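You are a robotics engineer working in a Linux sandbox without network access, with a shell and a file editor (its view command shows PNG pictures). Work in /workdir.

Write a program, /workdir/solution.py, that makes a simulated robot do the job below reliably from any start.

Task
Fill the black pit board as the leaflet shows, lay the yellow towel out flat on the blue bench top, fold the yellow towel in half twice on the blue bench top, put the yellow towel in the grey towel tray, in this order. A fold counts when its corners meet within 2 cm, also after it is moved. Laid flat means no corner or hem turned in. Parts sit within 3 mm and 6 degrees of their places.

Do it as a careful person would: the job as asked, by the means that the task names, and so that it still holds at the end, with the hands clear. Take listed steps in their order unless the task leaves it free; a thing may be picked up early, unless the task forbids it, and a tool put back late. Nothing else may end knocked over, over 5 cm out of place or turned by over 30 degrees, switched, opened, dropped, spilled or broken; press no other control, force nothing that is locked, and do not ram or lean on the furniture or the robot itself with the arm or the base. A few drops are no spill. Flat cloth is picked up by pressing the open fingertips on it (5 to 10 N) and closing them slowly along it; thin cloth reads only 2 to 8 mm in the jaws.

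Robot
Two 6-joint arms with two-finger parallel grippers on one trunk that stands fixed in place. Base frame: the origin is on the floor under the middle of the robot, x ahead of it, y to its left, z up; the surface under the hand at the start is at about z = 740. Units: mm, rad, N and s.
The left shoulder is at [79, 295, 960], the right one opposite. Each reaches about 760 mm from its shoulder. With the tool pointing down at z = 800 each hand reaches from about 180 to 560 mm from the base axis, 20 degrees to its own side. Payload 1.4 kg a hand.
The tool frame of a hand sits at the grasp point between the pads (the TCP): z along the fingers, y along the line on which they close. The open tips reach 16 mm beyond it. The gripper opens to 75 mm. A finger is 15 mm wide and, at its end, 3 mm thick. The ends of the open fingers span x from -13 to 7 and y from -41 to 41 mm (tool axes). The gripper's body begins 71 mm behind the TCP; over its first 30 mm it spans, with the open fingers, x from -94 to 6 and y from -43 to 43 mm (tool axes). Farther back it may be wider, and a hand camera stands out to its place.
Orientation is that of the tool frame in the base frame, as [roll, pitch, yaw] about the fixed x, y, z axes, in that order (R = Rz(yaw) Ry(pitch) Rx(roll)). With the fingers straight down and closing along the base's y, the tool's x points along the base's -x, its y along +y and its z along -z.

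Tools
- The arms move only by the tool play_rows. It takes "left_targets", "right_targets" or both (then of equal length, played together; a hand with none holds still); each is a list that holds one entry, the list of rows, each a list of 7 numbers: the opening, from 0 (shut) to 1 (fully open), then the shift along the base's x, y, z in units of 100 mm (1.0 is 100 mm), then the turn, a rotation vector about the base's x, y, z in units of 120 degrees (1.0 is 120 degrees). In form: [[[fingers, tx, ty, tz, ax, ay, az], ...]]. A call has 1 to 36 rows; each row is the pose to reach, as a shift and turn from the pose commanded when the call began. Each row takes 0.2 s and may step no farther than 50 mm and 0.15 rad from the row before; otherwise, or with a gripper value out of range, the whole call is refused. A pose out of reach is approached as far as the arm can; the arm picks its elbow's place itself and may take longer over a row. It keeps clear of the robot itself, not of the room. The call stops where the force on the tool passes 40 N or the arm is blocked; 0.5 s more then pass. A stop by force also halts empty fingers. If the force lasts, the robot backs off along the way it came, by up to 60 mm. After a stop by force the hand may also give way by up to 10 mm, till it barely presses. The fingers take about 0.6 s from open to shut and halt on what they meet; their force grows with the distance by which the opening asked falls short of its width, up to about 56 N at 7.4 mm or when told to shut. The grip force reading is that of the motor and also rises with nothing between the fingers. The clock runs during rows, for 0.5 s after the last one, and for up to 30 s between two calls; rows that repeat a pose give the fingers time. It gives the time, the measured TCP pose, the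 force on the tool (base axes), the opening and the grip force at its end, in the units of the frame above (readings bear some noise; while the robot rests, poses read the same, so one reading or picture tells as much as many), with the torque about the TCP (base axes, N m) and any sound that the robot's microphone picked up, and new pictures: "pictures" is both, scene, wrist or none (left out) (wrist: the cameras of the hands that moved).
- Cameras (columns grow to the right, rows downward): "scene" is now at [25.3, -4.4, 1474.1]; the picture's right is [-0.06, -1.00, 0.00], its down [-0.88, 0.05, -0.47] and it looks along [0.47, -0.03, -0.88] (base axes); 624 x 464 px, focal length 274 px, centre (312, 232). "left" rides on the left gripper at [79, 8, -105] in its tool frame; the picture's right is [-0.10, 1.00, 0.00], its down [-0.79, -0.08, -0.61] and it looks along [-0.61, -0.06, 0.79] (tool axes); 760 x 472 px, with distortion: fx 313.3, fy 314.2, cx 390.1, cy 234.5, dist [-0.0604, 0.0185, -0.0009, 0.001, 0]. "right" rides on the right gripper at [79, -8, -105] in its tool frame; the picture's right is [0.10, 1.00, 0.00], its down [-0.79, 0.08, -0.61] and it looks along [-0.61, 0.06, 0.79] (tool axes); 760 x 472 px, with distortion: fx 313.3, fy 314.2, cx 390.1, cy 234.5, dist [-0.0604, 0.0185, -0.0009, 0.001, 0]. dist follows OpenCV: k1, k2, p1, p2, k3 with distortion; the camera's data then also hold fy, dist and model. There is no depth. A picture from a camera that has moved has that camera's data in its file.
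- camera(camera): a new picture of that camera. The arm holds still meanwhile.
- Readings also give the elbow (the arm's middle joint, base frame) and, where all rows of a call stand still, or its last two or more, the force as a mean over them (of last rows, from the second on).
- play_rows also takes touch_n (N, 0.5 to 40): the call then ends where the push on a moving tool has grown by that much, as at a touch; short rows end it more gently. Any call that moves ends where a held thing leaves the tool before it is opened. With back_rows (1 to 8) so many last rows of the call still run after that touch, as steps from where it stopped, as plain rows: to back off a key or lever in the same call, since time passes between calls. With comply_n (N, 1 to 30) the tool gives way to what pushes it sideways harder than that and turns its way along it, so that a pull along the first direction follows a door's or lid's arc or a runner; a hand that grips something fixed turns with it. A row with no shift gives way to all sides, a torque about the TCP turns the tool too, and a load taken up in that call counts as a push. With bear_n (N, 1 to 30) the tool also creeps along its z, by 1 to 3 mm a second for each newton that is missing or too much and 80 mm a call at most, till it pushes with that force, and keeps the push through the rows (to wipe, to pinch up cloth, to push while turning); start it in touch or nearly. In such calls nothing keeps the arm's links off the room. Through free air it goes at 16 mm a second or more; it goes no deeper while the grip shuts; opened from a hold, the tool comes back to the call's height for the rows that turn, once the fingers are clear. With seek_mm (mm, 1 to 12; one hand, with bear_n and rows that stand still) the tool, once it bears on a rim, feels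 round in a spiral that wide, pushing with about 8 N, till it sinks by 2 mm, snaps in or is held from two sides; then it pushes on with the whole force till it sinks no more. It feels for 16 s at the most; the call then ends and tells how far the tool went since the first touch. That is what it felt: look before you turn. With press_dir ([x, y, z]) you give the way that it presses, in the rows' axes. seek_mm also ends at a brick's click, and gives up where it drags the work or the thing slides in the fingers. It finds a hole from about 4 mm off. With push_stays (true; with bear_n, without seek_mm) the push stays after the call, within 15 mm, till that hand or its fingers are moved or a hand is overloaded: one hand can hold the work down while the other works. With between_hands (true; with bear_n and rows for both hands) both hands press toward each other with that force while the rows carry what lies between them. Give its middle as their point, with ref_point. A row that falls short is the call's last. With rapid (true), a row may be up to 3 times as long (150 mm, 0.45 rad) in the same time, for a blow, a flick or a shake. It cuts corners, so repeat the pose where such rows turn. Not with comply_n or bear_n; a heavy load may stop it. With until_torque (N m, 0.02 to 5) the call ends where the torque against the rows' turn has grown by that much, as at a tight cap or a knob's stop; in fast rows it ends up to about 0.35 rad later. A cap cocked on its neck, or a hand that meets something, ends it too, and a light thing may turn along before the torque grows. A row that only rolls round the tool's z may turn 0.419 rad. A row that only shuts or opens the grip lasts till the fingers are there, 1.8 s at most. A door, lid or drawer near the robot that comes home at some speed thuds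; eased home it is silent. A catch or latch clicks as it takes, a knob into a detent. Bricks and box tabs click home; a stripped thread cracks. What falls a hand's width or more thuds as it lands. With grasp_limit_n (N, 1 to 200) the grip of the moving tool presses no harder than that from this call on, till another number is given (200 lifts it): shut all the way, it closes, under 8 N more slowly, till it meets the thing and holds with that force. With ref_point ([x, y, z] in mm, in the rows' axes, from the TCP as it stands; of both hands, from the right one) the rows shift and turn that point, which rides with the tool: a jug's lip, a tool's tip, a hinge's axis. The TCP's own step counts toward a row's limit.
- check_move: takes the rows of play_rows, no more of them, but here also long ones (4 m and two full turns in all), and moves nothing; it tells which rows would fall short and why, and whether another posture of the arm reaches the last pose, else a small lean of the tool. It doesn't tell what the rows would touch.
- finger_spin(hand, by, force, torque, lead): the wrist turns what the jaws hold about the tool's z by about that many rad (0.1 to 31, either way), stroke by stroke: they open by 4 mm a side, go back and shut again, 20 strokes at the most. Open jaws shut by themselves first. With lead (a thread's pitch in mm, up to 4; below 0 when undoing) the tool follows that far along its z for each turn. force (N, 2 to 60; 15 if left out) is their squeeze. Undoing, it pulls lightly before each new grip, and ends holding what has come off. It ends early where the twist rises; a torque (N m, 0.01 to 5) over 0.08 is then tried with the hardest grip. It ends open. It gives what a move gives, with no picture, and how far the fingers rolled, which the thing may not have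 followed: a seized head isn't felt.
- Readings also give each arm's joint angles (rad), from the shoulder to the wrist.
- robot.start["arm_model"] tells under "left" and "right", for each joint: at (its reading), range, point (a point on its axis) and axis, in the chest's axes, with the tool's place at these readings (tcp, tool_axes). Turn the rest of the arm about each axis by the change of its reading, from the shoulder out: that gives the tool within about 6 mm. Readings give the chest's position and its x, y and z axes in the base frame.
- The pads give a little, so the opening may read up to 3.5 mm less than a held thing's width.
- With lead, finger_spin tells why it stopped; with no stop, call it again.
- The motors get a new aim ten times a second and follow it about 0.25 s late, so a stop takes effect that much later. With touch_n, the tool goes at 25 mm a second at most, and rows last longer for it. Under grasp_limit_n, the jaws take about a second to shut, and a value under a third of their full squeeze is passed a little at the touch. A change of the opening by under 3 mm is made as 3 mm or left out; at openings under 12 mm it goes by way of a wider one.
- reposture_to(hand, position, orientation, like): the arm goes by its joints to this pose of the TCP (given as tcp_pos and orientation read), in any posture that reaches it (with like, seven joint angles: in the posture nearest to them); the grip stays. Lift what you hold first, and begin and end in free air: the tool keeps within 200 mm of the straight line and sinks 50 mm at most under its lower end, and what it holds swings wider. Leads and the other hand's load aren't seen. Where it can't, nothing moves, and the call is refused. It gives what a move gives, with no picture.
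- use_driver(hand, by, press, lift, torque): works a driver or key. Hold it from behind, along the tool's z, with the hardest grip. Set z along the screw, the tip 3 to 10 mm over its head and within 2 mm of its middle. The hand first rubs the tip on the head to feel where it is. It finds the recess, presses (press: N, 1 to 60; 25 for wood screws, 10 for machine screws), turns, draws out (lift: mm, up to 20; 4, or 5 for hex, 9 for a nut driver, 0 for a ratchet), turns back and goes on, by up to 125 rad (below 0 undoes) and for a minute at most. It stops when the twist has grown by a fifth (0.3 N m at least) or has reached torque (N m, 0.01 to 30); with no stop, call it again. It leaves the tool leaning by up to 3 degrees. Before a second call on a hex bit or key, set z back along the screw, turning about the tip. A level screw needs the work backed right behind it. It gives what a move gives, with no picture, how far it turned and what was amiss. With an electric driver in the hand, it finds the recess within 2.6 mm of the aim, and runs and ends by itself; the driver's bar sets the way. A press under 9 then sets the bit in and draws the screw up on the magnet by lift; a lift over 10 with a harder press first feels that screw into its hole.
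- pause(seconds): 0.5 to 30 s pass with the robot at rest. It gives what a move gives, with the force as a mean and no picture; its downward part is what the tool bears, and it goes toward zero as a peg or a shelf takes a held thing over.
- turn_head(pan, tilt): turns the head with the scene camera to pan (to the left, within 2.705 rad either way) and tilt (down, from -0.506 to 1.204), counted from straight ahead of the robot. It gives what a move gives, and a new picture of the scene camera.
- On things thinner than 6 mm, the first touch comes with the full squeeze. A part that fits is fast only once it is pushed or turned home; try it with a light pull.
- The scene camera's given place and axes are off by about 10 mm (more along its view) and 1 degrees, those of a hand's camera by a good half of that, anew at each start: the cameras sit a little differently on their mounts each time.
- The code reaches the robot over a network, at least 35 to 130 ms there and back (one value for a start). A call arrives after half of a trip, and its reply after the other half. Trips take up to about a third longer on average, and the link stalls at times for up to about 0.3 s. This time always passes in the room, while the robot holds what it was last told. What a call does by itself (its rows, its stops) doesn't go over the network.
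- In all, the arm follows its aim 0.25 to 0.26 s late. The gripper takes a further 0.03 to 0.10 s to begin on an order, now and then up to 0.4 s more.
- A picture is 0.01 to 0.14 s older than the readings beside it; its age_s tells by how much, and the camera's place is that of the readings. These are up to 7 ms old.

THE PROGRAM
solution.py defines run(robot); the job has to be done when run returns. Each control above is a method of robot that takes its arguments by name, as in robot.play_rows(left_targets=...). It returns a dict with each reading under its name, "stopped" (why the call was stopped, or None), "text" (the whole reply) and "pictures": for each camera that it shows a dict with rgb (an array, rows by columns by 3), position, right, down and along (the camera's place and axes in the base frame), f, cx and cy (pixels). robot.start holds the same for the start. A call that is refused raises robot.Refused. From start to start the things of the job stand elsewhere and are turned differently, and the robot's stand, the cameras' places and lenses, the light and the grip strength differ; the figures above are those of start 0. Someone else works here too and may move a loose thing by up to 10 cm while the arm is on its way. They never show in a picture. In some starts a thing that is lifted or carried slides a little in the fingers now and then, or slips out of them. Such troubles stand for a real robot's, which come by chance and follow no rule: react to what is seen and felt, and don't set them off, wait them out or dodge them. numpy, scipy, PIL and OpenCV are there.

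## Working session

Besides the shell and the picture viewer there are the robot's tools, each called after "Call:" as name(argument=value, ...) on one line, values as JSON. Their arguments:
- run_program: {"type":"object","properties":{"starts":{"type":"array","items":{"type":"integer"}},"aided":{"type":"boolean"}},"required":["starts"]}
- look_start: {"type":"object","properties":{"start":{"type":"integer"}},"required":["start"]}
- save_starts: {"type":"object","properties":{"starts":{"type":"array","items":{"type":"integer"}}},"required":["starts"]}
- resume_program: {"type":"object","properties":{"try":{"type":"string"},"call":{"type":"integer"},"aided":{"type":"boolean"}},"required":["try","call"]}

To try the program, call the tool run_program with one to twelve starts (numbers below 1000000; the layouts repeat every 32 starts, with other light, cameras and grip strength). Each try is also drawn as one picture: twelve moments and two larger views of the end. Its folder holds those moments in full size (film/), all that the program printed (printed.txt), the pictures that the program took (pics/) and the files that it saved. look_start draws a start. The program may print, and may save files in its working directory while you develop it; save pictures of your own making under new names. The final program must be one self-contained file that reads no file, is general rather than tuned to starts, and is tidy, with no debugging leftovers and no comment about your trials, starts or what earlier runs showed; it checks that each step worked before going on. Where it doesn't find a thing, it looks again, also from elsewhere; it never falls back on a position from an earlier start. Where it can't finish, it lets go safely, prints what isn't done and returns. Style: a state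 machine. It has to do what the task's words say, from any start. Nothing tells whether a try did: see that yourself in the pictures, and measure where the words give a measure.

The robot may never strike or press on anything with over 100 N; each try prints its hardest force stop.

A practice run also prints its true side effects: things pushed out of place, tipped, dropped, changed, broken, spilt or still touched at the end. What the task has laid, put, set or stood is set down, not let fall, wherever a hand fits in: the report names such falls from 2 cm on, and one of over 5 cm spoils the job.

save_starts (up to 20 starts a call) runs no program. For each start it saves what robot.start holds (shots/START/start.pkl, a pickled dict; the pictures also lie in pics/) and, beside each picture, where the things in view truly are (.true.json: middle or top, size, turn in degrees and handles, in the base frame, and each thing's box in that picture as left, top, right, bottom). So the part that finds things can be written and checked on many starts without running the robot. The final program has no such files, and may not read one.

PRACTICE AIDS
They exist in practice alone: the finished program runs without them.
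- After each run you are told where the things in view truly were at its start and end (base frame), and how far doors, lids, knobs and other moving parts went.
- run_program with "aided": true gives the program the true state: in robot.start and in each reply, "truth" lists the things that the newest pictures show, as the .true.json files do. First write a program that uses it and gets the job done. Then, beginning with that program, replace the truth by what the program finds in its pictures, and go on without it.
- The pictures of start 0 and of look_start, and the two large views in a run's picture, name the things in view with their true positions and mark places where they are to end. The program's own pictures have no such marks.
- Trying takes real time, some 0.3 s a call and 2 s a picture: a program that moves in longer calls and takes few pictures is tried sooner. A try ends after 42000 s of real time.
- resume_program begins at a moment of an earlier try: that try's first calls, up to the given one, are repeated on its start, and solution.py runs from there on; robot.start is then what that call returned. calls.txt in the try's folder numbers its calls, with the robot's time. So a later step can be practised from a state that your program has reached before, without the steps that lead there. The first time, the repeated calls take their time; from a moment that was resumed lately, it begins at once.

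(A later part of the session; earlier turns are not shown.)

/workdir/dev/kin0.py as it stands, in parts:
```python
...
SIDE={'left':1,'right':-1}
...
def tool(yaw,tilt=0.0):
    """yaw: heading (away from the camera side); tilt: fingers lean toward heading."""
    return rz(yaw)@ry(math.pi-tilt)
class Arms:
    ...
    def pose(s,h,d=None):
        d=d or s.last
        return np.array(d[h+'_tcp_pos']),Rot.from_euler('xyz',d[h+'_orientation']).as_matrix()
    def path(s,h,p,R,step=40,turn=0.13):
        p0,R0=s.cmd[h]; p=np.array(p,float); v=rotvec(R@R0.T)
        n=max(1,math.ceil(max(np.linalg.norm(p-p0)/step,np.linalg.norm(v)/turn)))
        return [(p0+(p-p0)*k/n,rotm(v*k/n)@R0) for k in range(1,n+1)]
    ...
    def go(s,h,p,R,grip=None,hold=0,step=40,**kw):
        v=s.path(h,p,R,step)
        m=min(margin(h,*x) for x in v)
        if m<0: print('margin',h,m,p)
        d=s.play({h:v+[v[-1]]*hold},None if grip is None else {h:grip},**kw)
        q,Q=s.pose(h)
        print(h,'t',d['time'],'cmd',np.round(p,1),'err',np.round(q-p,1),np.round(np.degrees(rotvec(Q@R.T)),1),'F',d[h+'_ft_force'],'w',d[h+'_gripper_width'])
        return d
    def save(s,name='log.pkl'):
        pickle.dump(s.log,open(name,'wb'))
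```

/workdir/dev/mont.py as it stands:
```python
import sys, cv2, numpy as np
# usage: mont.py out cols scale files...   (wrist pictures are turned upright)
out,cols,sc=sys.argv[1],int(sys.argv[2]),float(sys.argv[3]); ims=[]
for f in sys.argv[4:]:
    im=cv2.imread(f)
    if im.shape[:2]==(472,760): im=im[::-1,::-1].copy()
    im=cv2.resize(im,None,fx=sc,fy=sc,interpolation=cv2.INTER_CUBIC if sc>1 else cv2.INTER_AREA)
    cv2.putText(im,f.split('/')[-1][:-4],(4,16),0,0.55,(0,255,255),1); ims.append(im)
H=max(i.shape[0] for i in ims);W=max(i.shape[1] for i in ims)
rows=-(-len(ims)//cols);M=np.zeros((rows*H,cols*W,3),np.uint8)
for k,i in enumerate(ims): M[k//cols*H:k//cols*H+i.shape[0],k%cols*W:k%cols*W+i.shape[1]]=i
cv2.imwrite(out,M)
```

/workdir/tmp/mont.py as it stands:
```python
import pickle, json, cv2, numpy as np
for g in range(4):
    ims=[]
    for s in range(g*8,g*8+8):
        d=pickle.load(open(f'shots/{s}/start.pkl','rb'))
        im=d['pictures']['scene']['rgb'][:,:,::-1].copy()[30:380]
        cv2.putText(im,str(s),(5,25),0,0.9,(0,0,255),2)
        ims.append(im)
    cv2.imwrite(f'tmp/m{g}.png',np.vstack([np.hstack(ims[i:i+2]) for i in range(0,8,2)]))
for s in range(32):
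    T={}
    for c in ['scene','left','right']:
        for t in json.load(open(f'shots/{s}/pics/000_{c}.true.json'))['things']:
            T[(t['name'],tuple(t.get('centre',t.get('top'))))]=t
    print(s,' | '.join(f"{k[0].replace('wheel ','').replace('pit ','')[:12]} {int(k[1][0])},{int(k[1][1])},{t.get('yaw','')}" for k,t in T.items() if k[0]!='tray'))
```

View /workdir/tmp/a.png

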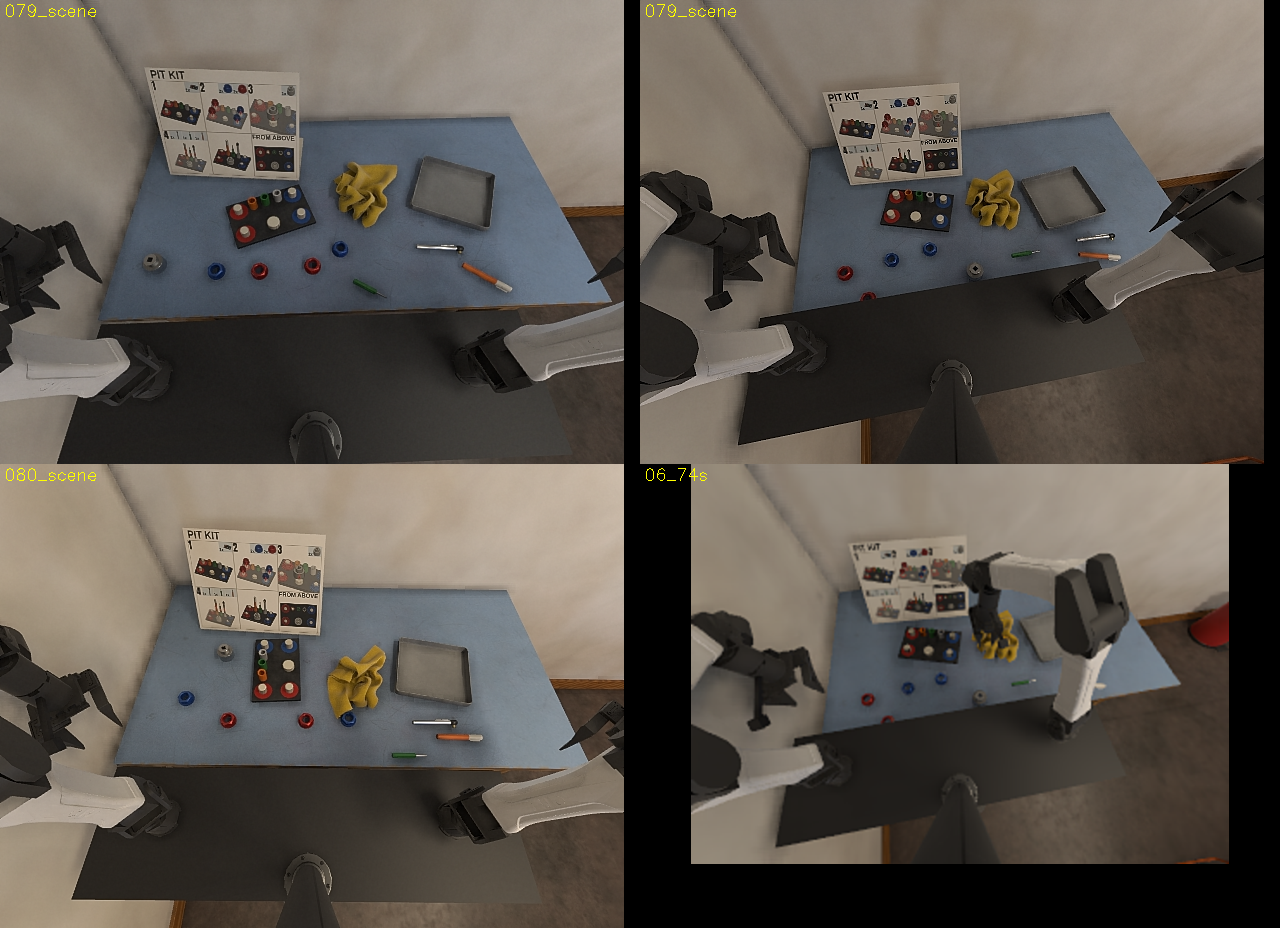

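```bash
cd /workdir; grep -h -E "150 560|leant|fell short|short|clear" runs/005_start26/printed.txt runs/005_start17/printed.txt | cut -c1-300; python3 - <<'E'
import pickle
for s in (26,17):
    L=pickle.load(open(f'runs/005_start{s}/log.pkl','rb'))
    print(L[30][1]['text'][-900:]); print([k for k in L[30][1]])
E
```

```text
the left forearm leant on something, up to 35 N
left t 67.9 cmd [150 560 960] err [  93.3 -199.4  -13.5] [ -3.6  -3.1 -42.1] F [0.8, -0.9, 0.7] w 74.9
the left forearm leant on something, up to 85 N
left t 69.7 cmd [150 560 960] err [  54.8 -118.8  -10.3] [  0.5   0.9 -23.6] F [-0.2, 0.2, -0.1] w 75.0
: [0.7, -1.3, -0.2]
left_mean force: [0.28, -0.93, 0.14]
left_torque: [-0.01, -0.04, 0.03]
left_gripper_width: 74.9
left_finger_force: 0.1
left_joint angles: [-0.374, -0.122, 0.0, 2.075, 1.194, 1.494, -0.059]
left_elbow: [49.0, 295.9, 1222.1]
right_tcp_pos: [350.6, -151.4, 901.6]
right_orientation: [-3.14, 0.011, -3.142]
right_ft_force: [-1.6, -0.4, 0.4]
right_mean force: [-0.85, -0.15, -0.07]
right_torque: [0.03, -0.03, -0.02]
right_gripper_width: 0.0
right_finger_force: 40.4
right_joint angles: [0.421, 0.387, 0.0, 1.674, 1.073, 1.578, 0.421]
right_elbow: [169.0, -250.9, 1204.0]
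right joints allow a turn about the tool's z of: [1.571, -2.618]
the left forearm leant on something, up to 5 N
chest position: [0.3, 0.2, 960.0]
chest axes: [[1.0, 0.0, 0.0], [0.0, 1.0, 0.0001], [0.0, -0.0001, 1.0]]
head pan, tilt: [-0.173, 1.119]
hardest press of base, trunk or arm so far: 33 N
stops so far: 1
['stopped', 'text', 'time', 'left_tcp_pos', 'left_orientation', 'left_ft_force', 'left_mean force', 'left_torque', 'left_gripper_width', 'left_finger_force', 'left_joint angles', 'left_elbow', 'right_tcp_pos', 'right_orientation', 'right_ft_force', 'right_mean force', 'right_torque', 'right_gripper_width', 'right_finger_force', 'right_joint angles', 'right_elbow', "right joints allow a turn about the tool's z of", 'the left forearm leant on something, up to 5 N', 'chest position', 'chest axes', 'head pan, tilt', 'hardest press of base, trunk or arm so far', 'stops so far', 'truth', 'pictures']
time: 73.7
left_tcp_pos: [204.8, 441.0, 949.7]
left_orientation: [3.126, -0.003, -2.507]
left_ft_force: [0.0, 0.2, 0.2]
left_mean force: [0.07, -0.31, -0.06]
left_torque: [-0.02, 0.02, 0.03]
left_gripper_width: 75.0
left_finger_force: 0.0
left_joint angles: [-0.737, -0.091, 0.0, 2.033, 1.201, 1.588, -0.101]
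left_elbow: [57.1, 297.0, 1223.1]
right_tcp_pos: [351.8, -149.8, 901.6]
right_orientation: [3.136, 0.003, 3.131]
right_ft_force: [-0.3, -0.2, -0.2]
right_mean force: [-1.03, -0.35, -0.3]
right_torque: [-0.01, -0.01, -0.02]
right_gripper_width: 0.0
right_finger_force: 42.6
right_joint angles: [0.419, 0.396, 0.0, 1.662, 1.079, 1.567, 0.428]
right_elbow: [171.0, -249.9, 1203.9]
right joints allow a turn about the tool's z of: [1.571, -2.618]
chest position: [0.2, 0.1, 959.8]
chest axes: [[1.0, 0.0, 0.0], [0.0, 1.0, 0.0], [0.0, 0.0, 1.0]]
head pan, tilt: [0.007, 1.082]
stops so far: 1
['stopped', 'text', 'time', 'left_tcp_pos', 'left_orientation', 'left_ft_force', 'left_mean force', 'left_torque', 'left_gripper_width', 'left_finger_force', 'left_joint angles', 'left_elbow', 'right_tcp_pos', 'right_orientation', 'right_ft_force', 'right_mean force', 'right_torque', 'right_gripper_width', 'right_finger_force', 'right_joint angles', 'right_elbow', "right joints allow a turn about the tool's z of", 'chest position', 'chest axes', 'head pan, tilt', 'stops so far', 'truth', 'pictures']
```

```bash
cd /workdir; ls -ld --time-style=full-iso runs/005_start*/log.pkl runs/005_start*/pics runs/005_start*/solution.py | awk '{print $7,$9}'
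sed -i 's/^        print(h,.t.,d/        say(h,"t",d/; s/if m<0: print/if m<0: say/; s/print(.STOP.,s.last\[.text.\])/say("STOP",s.last["stopped"])/' dev/kin0.py
cat >> dev/kin0.py <<'E'
import time
_t0=time.time()
def say(*a):
    with open('log.txt','a') as f: print('%.0f'%(time.time()-_t0),*a,file=f)
D=math.radians
E
cat > dev/ex3.py <<'E'
def towel(d):
    return [t for t in d['truth'] if t['name']=='yellow towel'][0]
def run(robot):
    A=Arms(robot)
    A.go('left',[300,400,930],tool(D(20)))
    d=A.go('right',[250,-480,930],tool(D(-40)),pictures='scene')
    t=towel(d); say(t)
    c=np.array(t['own_corners'][1]); m=np.array(t['centre']); u=(m-c)[:2]; u/=np.linalg.norm(u)
    p=c[:2]+u*18; R=tool(math.atan2(u[1],u[0]),D(10))
    A.go('right',[*p,850],R,hold=1,pictures='wrist')
    A.go('right',[*p,775],R,grip=0.7,hold=1,pictures='wrist')
    d=A.go('right',[*p,735],R,step=5,touch_n=5,pictures='wrist'); say(d['text'][-400:])
    A.cmd['right']=A.pose('right')
    q=A.cmd['right'][0]
    for g in (0.55,0.4,0.25,0.1,0): A.go('right',q-[0,0,3],R,grip=g)
    A.go('right',q+[0,0,60],R,step=15,pictures='wrist')
    A.go('right',[400,0,950],tool(D(40),D(30)),step=25,pictures='scene')
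    A.go('right',[400,0,1150],tool(D(40),D(70)),step=25,hold=3,pictures='both')
    A.go('left',[380,200,900],tool(D(-50),D(50)),hold=2,pictures='both')
    say(towel(A.last))
    A.go('right',[400,0,1220],tool(D(40),D(80)),step=25,hold=3,pictures='scene')
    say(towel(A.last)); robot.camera(camera='left')
    A.save()
E
cat dev/kin0.py dev/ex3.py > solution.py
```

```text
14:35:21.940396982 runs/005_start17/log.pkl
14:35:21.820988171 runs/005_start17/pics
14:28:40.146818162 runs/005_start17/solution.py
14:35:21.924396981 runs/005_start2/log.pkl
14:35:21.764304584 runs/005_start2/pics
14:28:38.016382219 runs/005_start2/solution.py
14:35:55.716398216 runs/005_start26/log.pkl
14:35:55.666479863 runs/005_start26/pics
14:28:36.633365002 runs/005_start26/solution.py
```

Call:
run_program(starts=[0], aided=true)

```text
start 0: the program ran to its end; ended at 28 s after 16 calls; force stops 0; side effects: pk towel is still touched; picture: runs/006_start0/film.png
truly, at the start (base frame, mm): black pit board middle [501.0, 282.0, 763.0], turned -110.0 degrees; red wheel nut middle [270.0, 281.0, 750.0], turned -126.0 degrees; red wheel nut middle [306.0, 383.0, 750.0], turned -76.0 degrees; blue wheel nut middle [413.0, 505.0, 750.0], turned 158.0 degrees; blue wheel nut middle [251.0, 523.0, 750.0], turned -13.0 degrees; wheel nut socket middle [252.0, 192.0, 761.0], turned -31.0 degrees; orange paint marker middle [250.0, -302.0, 747.0], turned -7.0 degrees; green valve tool middle [264.0, -40.0, 746.0], turned 139.0 degrees; tyre pressure tester middle [315.0, -337.0, 747.0], turned -7.0 degrees; yellow towel middle [476.0, -14.0, 760.0], its own corners [[446.0, 18.0, 743.0], [364.0, -53.0, 743.0], [583.0, -130.0, 743.0], [488.0, 82.0, 764.0]], 41% lying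 open; tray top [479.0, -251.0, 744.0], turned -103.0 degrees; grey towel tray middle [479.0, -251.0, 752.0], turned -103.0 degrees; leaflet middle [750.0, 281.0, 873.0], turned -95.0 degrees
truly, at the end (base frame, mm): black pit board middle [501.0, 282.0, 763.0], turned -110.0 degrees; red wheel nut middle [270.0, 281.0, 750.0], turned -126.0 degrees; red wheel nut middle [306.0, 383.0, 750.0], turned -76.0 degrees; blue wheel nut middle [413.0, 505.0, 750.0], turned 158.0 degrees; blue wheel nut middle [251.0, 523.0, 750.0], turned -13.0 degrees; wheel nut socket middle [252.0, 192.0, 761.0], turned -31.0 degrees; orange paint marker middle [250.0, -302.0, 747.0], turned -7.0 degrees; green valve tool middle [264.0, -40.0, 746.0], turned 139.0 degrees; tyre pressure tester middle [315.0, -337.0, 747.0], turned -7.0 degrees; yellow towel middle [422.0, 29.0, 1185.0], its own corners [[445.0, 31.0, 1173.0], [400.0, 15.0, 1190.0], [513.0, -11.0, 1080.0], [394.0, 78.0, 1042.0]], 15% lying open; blue bench top top [548.0, 30.0, 740.0], turned -90.0 degrees; tray top [479.0, -251.0, 744.0], turned -103.0 degrees; leaflet middle [750.0, 281.0, 873.0], turned -95.0 degrees
```

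```bash
cd /workdir; cut -c1-420 runs/006_start0/log.txt; python3 dev/mont.py tmp/a.png 3 0.66 $(ls runs/006_start0/pics/*.png | tail -n +4)
```

```text
4 left t 1.6 cmd [300 400 930] err [-1.5  0.4  0.2] [ 0.1 -0.3  0.1] F [0.0, 0.5, 0.7] w 75.0
12 right t 4.3 cmd [ 250 -480  930] err [-1.4  1.3 -0.2] [-0.2  0.2  0.2] F [-1.2, 1.2, -0.2] w 75.0
12 {'name': 'yellow towel', 'centre': [476.0, -14.0, 760.0], 'corners': [[375.0, -74.0, 758.0], [583.0, -130.0, 743.0], [582.0, 43.0, 759.0], [430.0, 68.0, 752.0]], 'top_z': 804.0, 'own_corners': [[446.0, 18.0, 743.0], [364.0, -53.0, 743.0], [583.0, -130.0, 743.0], [488.0, 82.0, 764.0]], 'lies_open': 0.41}
21 right t 7.5 cmd [381.  -47.1 850. ] err [-0.6  0.1  1.1] [ 0.2 -0.  -0.2] F [-1.9, -1.5, 0.2] w 75.0
30 right t 8.7 cmd [381.  -47.1 775. ] err [1.1 1.2 2.3] [ 0.3 -0.1 -0.3] F [0.9, 1.5, -0.1] w 52.9
52 STOP stopped in row 7 (right hand): the force on the tool changed by as much as was asked; the commanded pose now lies on the row's line, as far along as the tool got
52 right t 10.6 cmd [381.  -47.1 735. ] err [ 3.3  3.2 28.7] [ 0.2 -1.1  0. ] F [-1.1, -0.6, -0.6] w 52.0
52 .318]
right_elbow: [219.9, -176.1, 1151.0]
right joints allow a turn about the tool's z of: [1.745, -2.443]
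chest position: [-0.0, -0.0, 959.9]
chest axes: [[1.0, 0.0, 0.0], [0.0, 1.0, 0.0], [0.0, 0.0, 1.0]]
head pan, tilt: [-0.061, 1.08]
stopped in row 7 (right hand): the force on the tool changed by as much as was asked; the commanded pose now lies on the row's line, as far along as the tool got
67 right t 11.9 cmd [384.3 -43.9 760.7] err [1.  0.  1.5] [ 0.  -0.5  0.1] F [-0.8, -0.1, 2.5] w 42.1
80 right t 12.8 cmd [384.3 -43.9 760.7] err [ 1.2 -0.1  1.5] [ 0.  -0.4 -0. ] F [0.0, 0.3, 2.1] w 27.6
97 right t 14.0 cmd [384.3 -43.9 760.7] err [ 1.4 -0.1  1.4] [ 0.  -0.4 -0. ] F [-0.8, 0.3, 2.2] w 17.0
119 right t 15.4 cmd [384.3 -43.9 760.7] err [2.  0.3 1.8] [ 0.4 -0.6 -0. ] F [0.0, 0.0, 2.8] w 9.4
135 right t 16.3 cmd [384.3 -43.9 760.7] err [2.6 1.5 3.2] [ 0.4 -0.4  0.1] F [-0.2, 0.3, 1.7] w 5.3
162 right t 17.9 cmd [384.3 -43.9 823.7] err [-2.5 -2.2 -8.1] [-0.4  0.7  0.1] F [-0.2, -0.2, -0.8] w 5.1
196 right t 20.2 cmd [400   0 950] err [-1.7 -4.  -9.1] [-0.5  1.  -0.9] F [0.7, 0.1, 0.0] w 3.9
235 right t 23.0 cmd [ 400    0 1150] err [ -0.1  -1.6 -10.4] [-1.   1.5 -0.3] F [-0.3, 0.1, -1.6] w 3.9
276 left t 26.4 cmd [380 200 900] err [-1.   2.1  0.5] [-0.2 -0.1  0.4] F [-0.1, 0.5, 0.3] w 75.0
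276 {'name': 'yellow towel', 'centre': [425.0, 29.0, 1112.0], 'corners': [[349.0, 44.0, 1025.0], [439.0, -39.0, 1130.0], [520.0, -10.0, 1019.0], [461.0, 99.0, 1036.0]], 'top_z': 1208.0, 'own_corners': [[445.0, 26.0, 1098.0], [398.0, 12.0, 1121.0], [521.0, -5.0, 1005.0], [387.0, 74.0, 970.0]], 'lies_open': 0.15}
303 right t 28.1 cmd [ 400    0 1220] err [ -0.1  -0.8 -13.1] [-1.   1.6 -0.1] F [0.1, 0.2, -0.5] w 3.9
303 {'name': 'yellow towel', 'centre': [422.0, 29.0, 1185.0], 'corners': [[353.0, 47.0, 1093.0], [437.0, -39.0, 1200.0], [511.0, -16.0, 1094.0], [461.0, 104.0, 1116.0]], 'top_z': 1275.0, 'own_corners': [[445.0, 31.0, 1173.0], [400.0, 15.0, 1190.0], [513.0, -11.0, 1080.0], [395.0, 78.0, 1042.0]], 'lies_open': 0.15}
```

View /workdir/tmp/a.png

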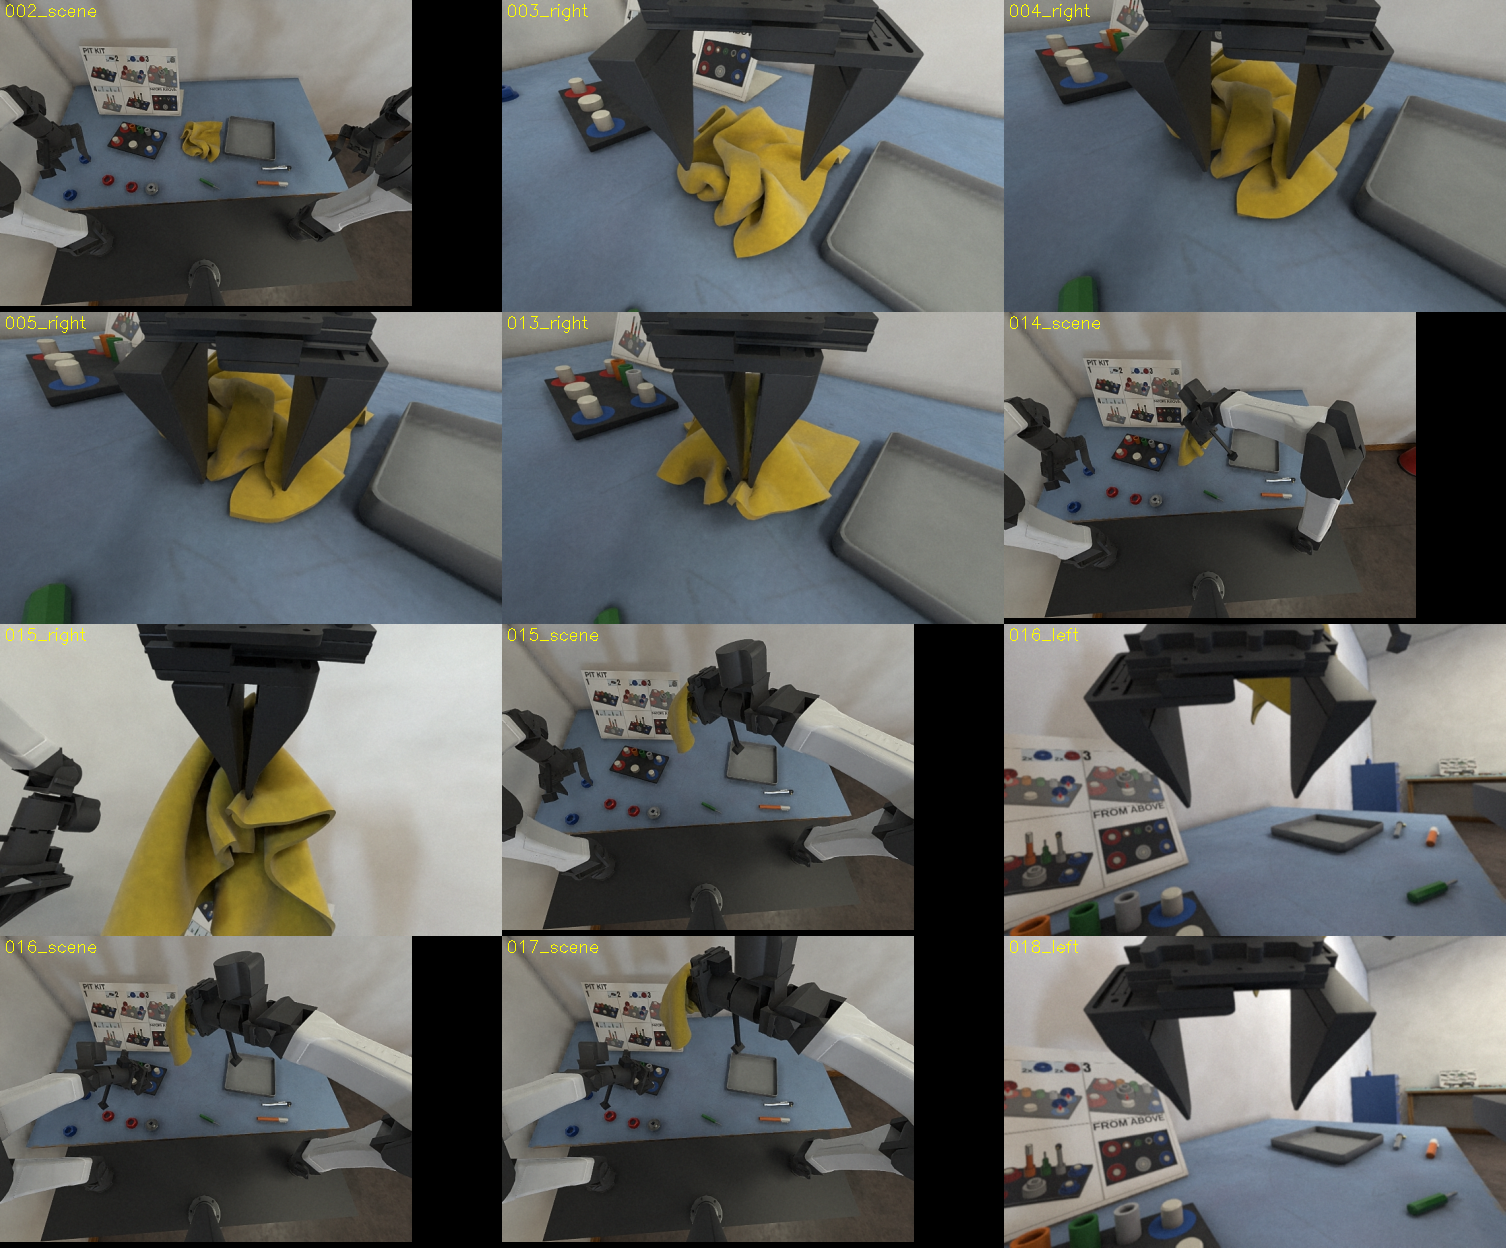

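View /workdir/tmp/a.png

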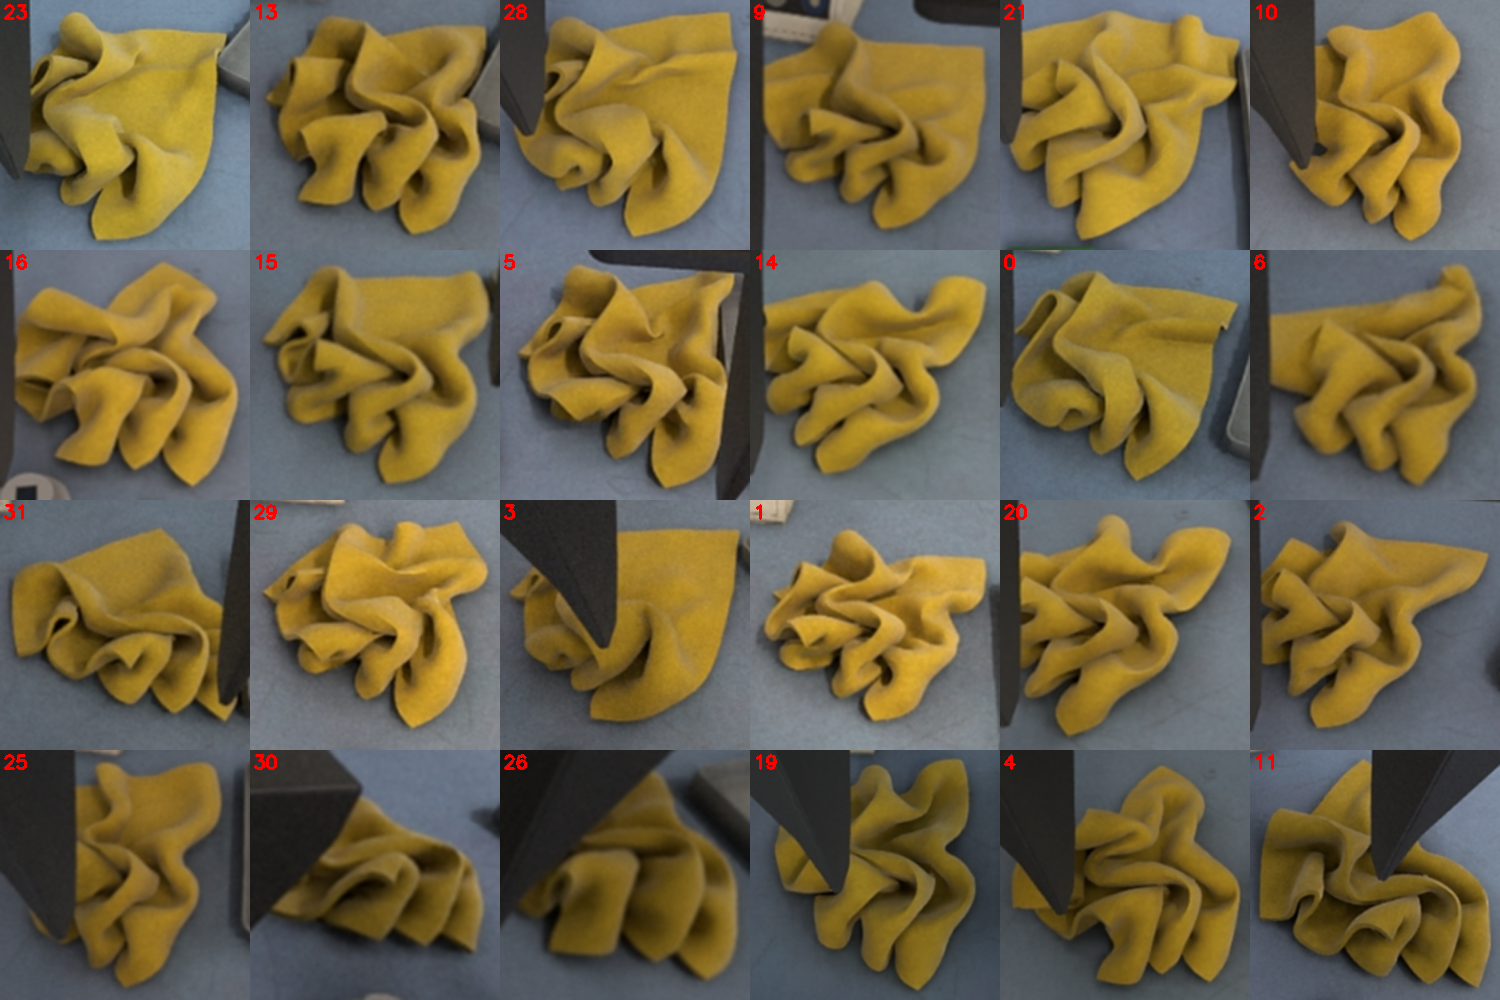

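```bash
cd /workdir
python3 - <<'E'
import pickle,cv2,numpy as np
L=pickle.load(open('runs/005_start17/log.pkl','rb'))
ims=[]
for k in (1,3):
    im=L[k][1]['pictures']['left']['rgb'][::-1,::-1,::-1].astype(float)
    im=(255*(im/255)**0.55).astype(np.uint8)[:300,60:660]
    im=cv2.resize(im,None,fx=2.5,fy=2.5,interpolation=cv2.INTER_CUBIC)
    for x in range(100,660,50):
        cv2.line(im,(int((x-60+.5)*2.5),0),(int((x-60+.5)*2.5),8),(0,255,255));cv2.putText(im,str(x),(int((x-60)*2.5),20),0,.4,(0,255,255))
    ims.append(im);print(L[k][1]['left_gripper_width'])
cv2.imwrite('tmp/a.png',np.vstack(ims))
E
```

```text
0.0
75.0
```

View /workdir/tmp/a.png

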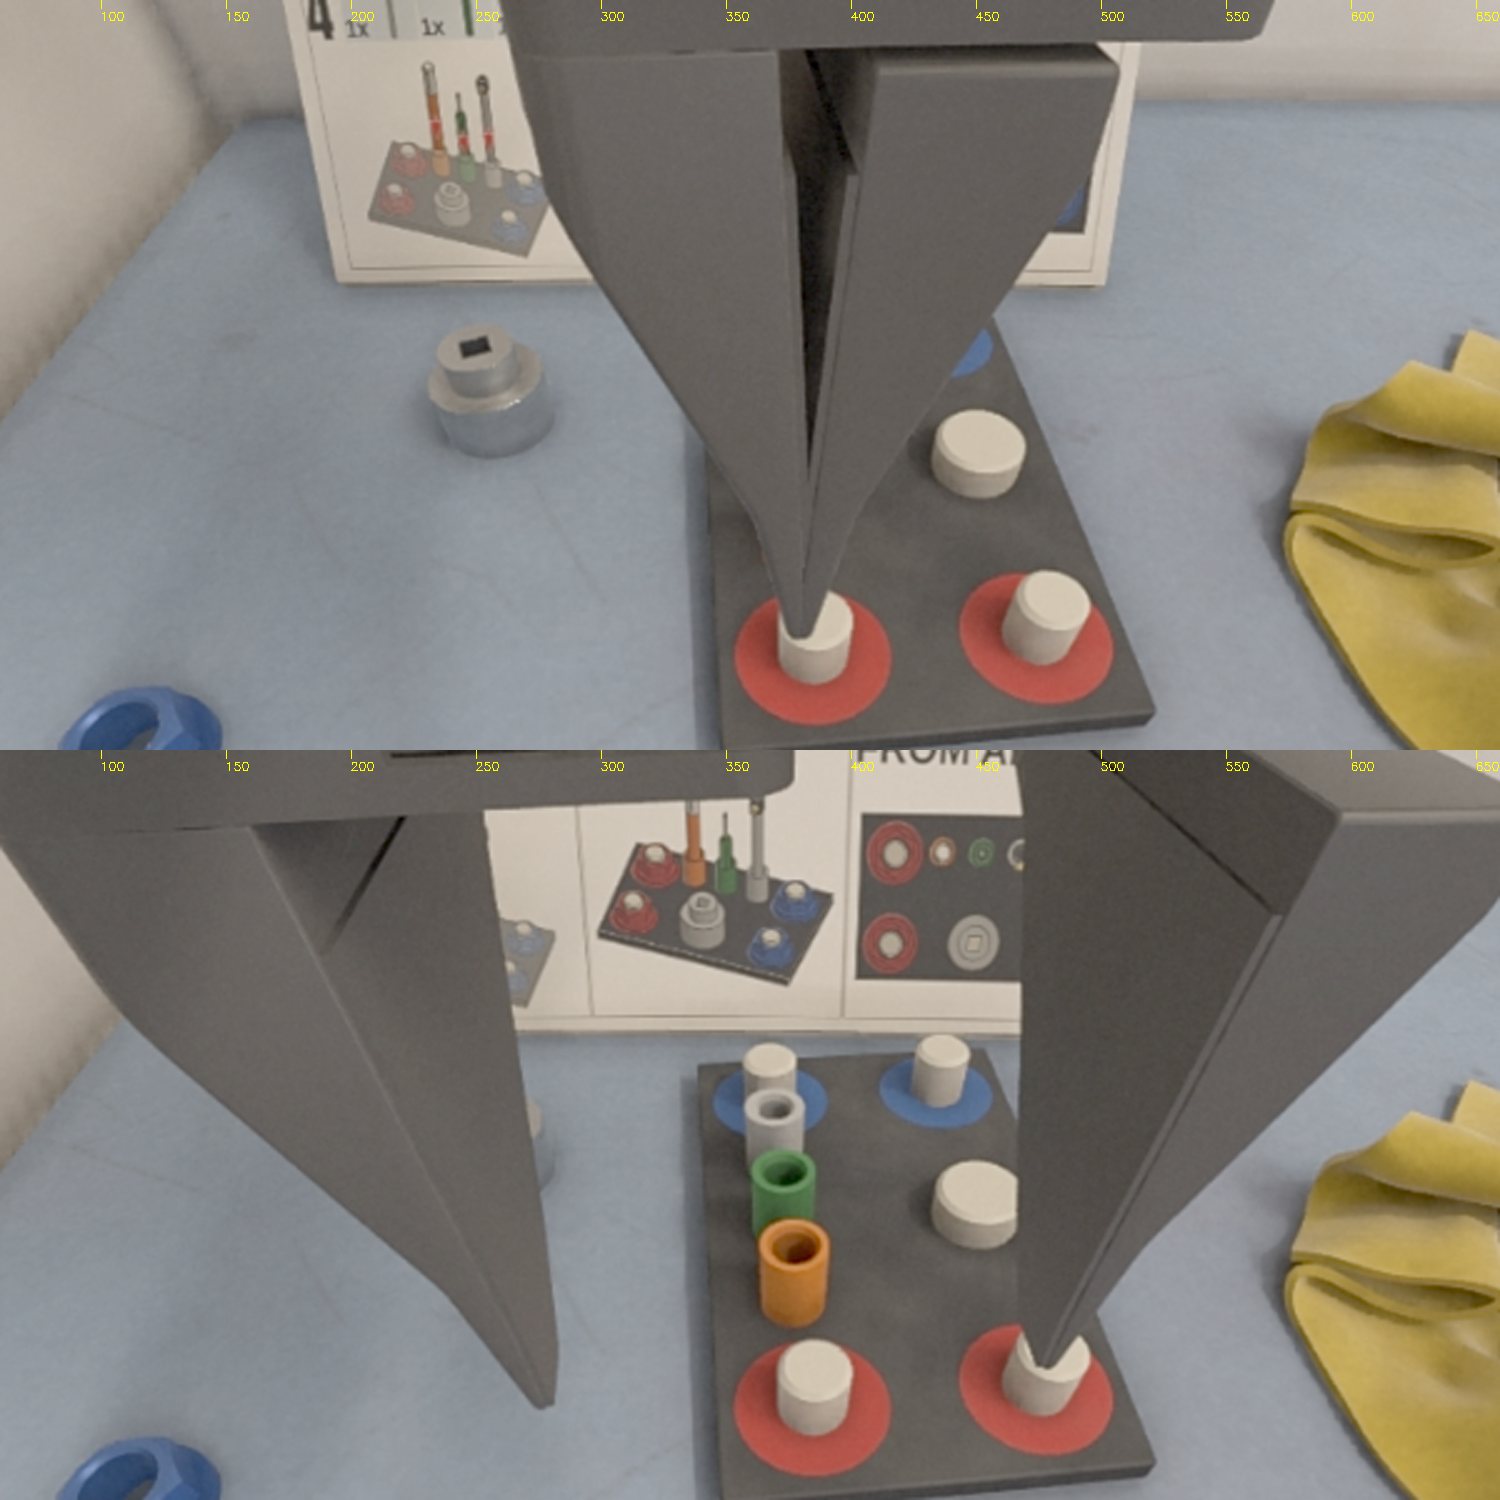

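```bash
cd /workdir; python3 - <<'E'
import pickle,cv2,numpy as np,sys
sys.path.insert(0,'dev')
from kin0 import *
L=pickle.load(open('runs/005_start17/log.pkl','rb'))
d=L[3][1];p=d['pictures']['left'];R=Rot.from_euler('xyz',d['left_orientation']).as_matrix()
C=R.T@np.array([p['right'],p['down'],p['along']]).T; print(np.round(C.T,4)); o=np.array([79.1,7.8,-104.3])
K=np.array([[p['f'],0,p['cx']],[0,p['fy'],p['cy']],[0,0,1]])
def ray(u,v):
    n=cv2.undistortPoints(np.array([[[759-u,471-v]]],float),K,p['dist']).ravel();r=C@[*n,1];return r/np.linalg.norm(r)
def tri(a,b,s):
    ra,rb=ray(*a),ray(*b);t=np.linalg.lstsq(np.c_[ra,-rb],[0,-s*37.5,0],rcond=None)[0]
    return np.round(o+ra*t[0],1),np.round(o+rb*t[1]-[0,s*37.5,0],1)
for n,a,b,s in [('in top',(411.2,24.8),(596,24.8),-1),('pad top',(399.2,70),(568.8,66),-1),('kink',(407.2,198.8),(516.8,199.2),-1),('tipo',(384.8,252.8),(481.6,244.8),-1),('tipi',(379.2,254.8),(476.8,246.4),-1),('oc1',(279.2,80),(110,108.8),1),('kink',(360.8,204),(236,216),1),('tipo',(375.2,254),(274,262.4),1)]:
    print(n,*tri(a,b,s))
for u,v,y in [(468.8,230,-37.5),(468.8,100,-40),(468,10,-42),(282.8,240,37.5),(254,26,42)]:
    r=ray(u,v);print(np.round(o+r*(y-o[1])/r[1],1))
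r=ray(507.2,26.4);print(o+r*(6-o[0])/r[0])
# mean mount
for h in SIDE:
    Cs=[];os_=[]
    for s in range(32):
        d=pickle.load(open(f'shots/{s}/start.pkl','rb'));p=d['pictures'][h];R=Rot.from_euler('xyz',d[h+'_orientation']).as_matrix()
        Cs.append(R.T@np.array([p['right'],p['down'],p['along']]).T);os_.append(R.T@(p['position']-d[h+'_tcp_pos']))
    print(h,np.round(np.mean(os_,0),2),np.round(np.std(os_,0),2),np.round(Rot.from_matrix(Cs).mean().as_rotvec(),4),np.round(np.std(Rot.from_matrix(Cs).as_rotvec(),0),4))
    Q=[Rot.from_euler('xyz',d[h+'_orientation']).as_matrix().T@(d['pictures'][h]['position']-d[h+'_tcp_pos']) for _,d in L if h in d.get('pictures',{})]
    print(np.round(np.mean(Q,0),2),np.round(np.std(Q,0),2))
E
```

```text
[[-9.820e-02  9.952e-01 -1.000e-04]
 [-7.864e-01 -7.770e-02 -6.128e-01]
 [-6.098e-01 -6.000e-02  7.904e-01]]
in top [ 14.1  -6.6 -83.5] [ 14.2  -6.6 -83.1]
pad top [ 14.2  -4.9 -75.2] [ 14.2  -4.9 -75.1]
kink [  9.1 -11.6 -31.8] [ 10.9 -11.4 -30. ]
tipo [13.1 -4.7 -8.2] [13.2 -4.7 -8.1]
tipi [13.9 -2.5 -8.3] [13.9 -2.5 -8.4]
oc1 [ 10.6  20.4 -72.7] [ 12.   20.1 -69.6]
kink [ 13.3   3.8 -35.3] [ 13.9   3.8 -34.8]
tipo [13.  -1.1 -7.7] [13.1 -1.1 -7.7]
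[  8.4 -37.5 -11.9]
[-26.8 -40.  -44.9]
[-51.4 -42.  -67. ]
[-7.5 37.5  5.7]
[-76.3  42.  -56.5]
[  6.         -29.72350901 -80.24654577]
left [  79.24    7.73 -104.34] [0.65 0.48 0.47] [-0.4964 -0.5474  1.6017] [0.0012 0.0012 0.0008]
[  79.81    7.37 -104.5 ] [0.34 0.29 0.23]
right [  79.24   -7.69 -103.84] [0.63 0.64 0.19] [-0.5335 -0.4838  1.4152] [0.001  0.0012 0.0009]
[  79.07   -8.22 -103.54] [0.5  0.41 0.19]
```

```bash
cd /workdir; python3 - <<'E'
import pickle,cv2,numpy as np,sys
ims=[];fs=set()
for s in range(32):
    d=pickle.load(open(f'shots/{s}/start.pkl','rb'))
    for h in ['left','right']:
        p=d['pictures'][h];fs.add((h,p['f'],p['cx'],p['cy'],tuple(p['dist'])))
    if s<24:
        im=d['pictures']['left']['rgb'][::-1,::-1,::-1];im=(255*(im/255)**0.7).astype(np.uint8);im=cv2.resize(im,None,fx=.39,fy=.39,interpolation=cv2.INTER_AREA)[:140];cv2.putText(im,str(s),(3,130),0,.6,(0,0,255),2);ims.append(im)
print(fs)
cv2.imwrite('tmp/a.png',np.vstack([np.hstack(ims[i:i+4]) for i in range(0,24,4)]))
E
```

```text
{('right', 313.3, 390.1, 234.5, (np.float64(-0.0604), np.float64(0.0185), np.float64(-0.0009), np.float64(0.001), np.float64(0.0))), ('left', 313.3, 390.1, 234.5, (np.float64(-0.0604), np.float64(0.0185), np.float64(-0.0009), np.float64(0.001), np.float64(0.0)))}
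```

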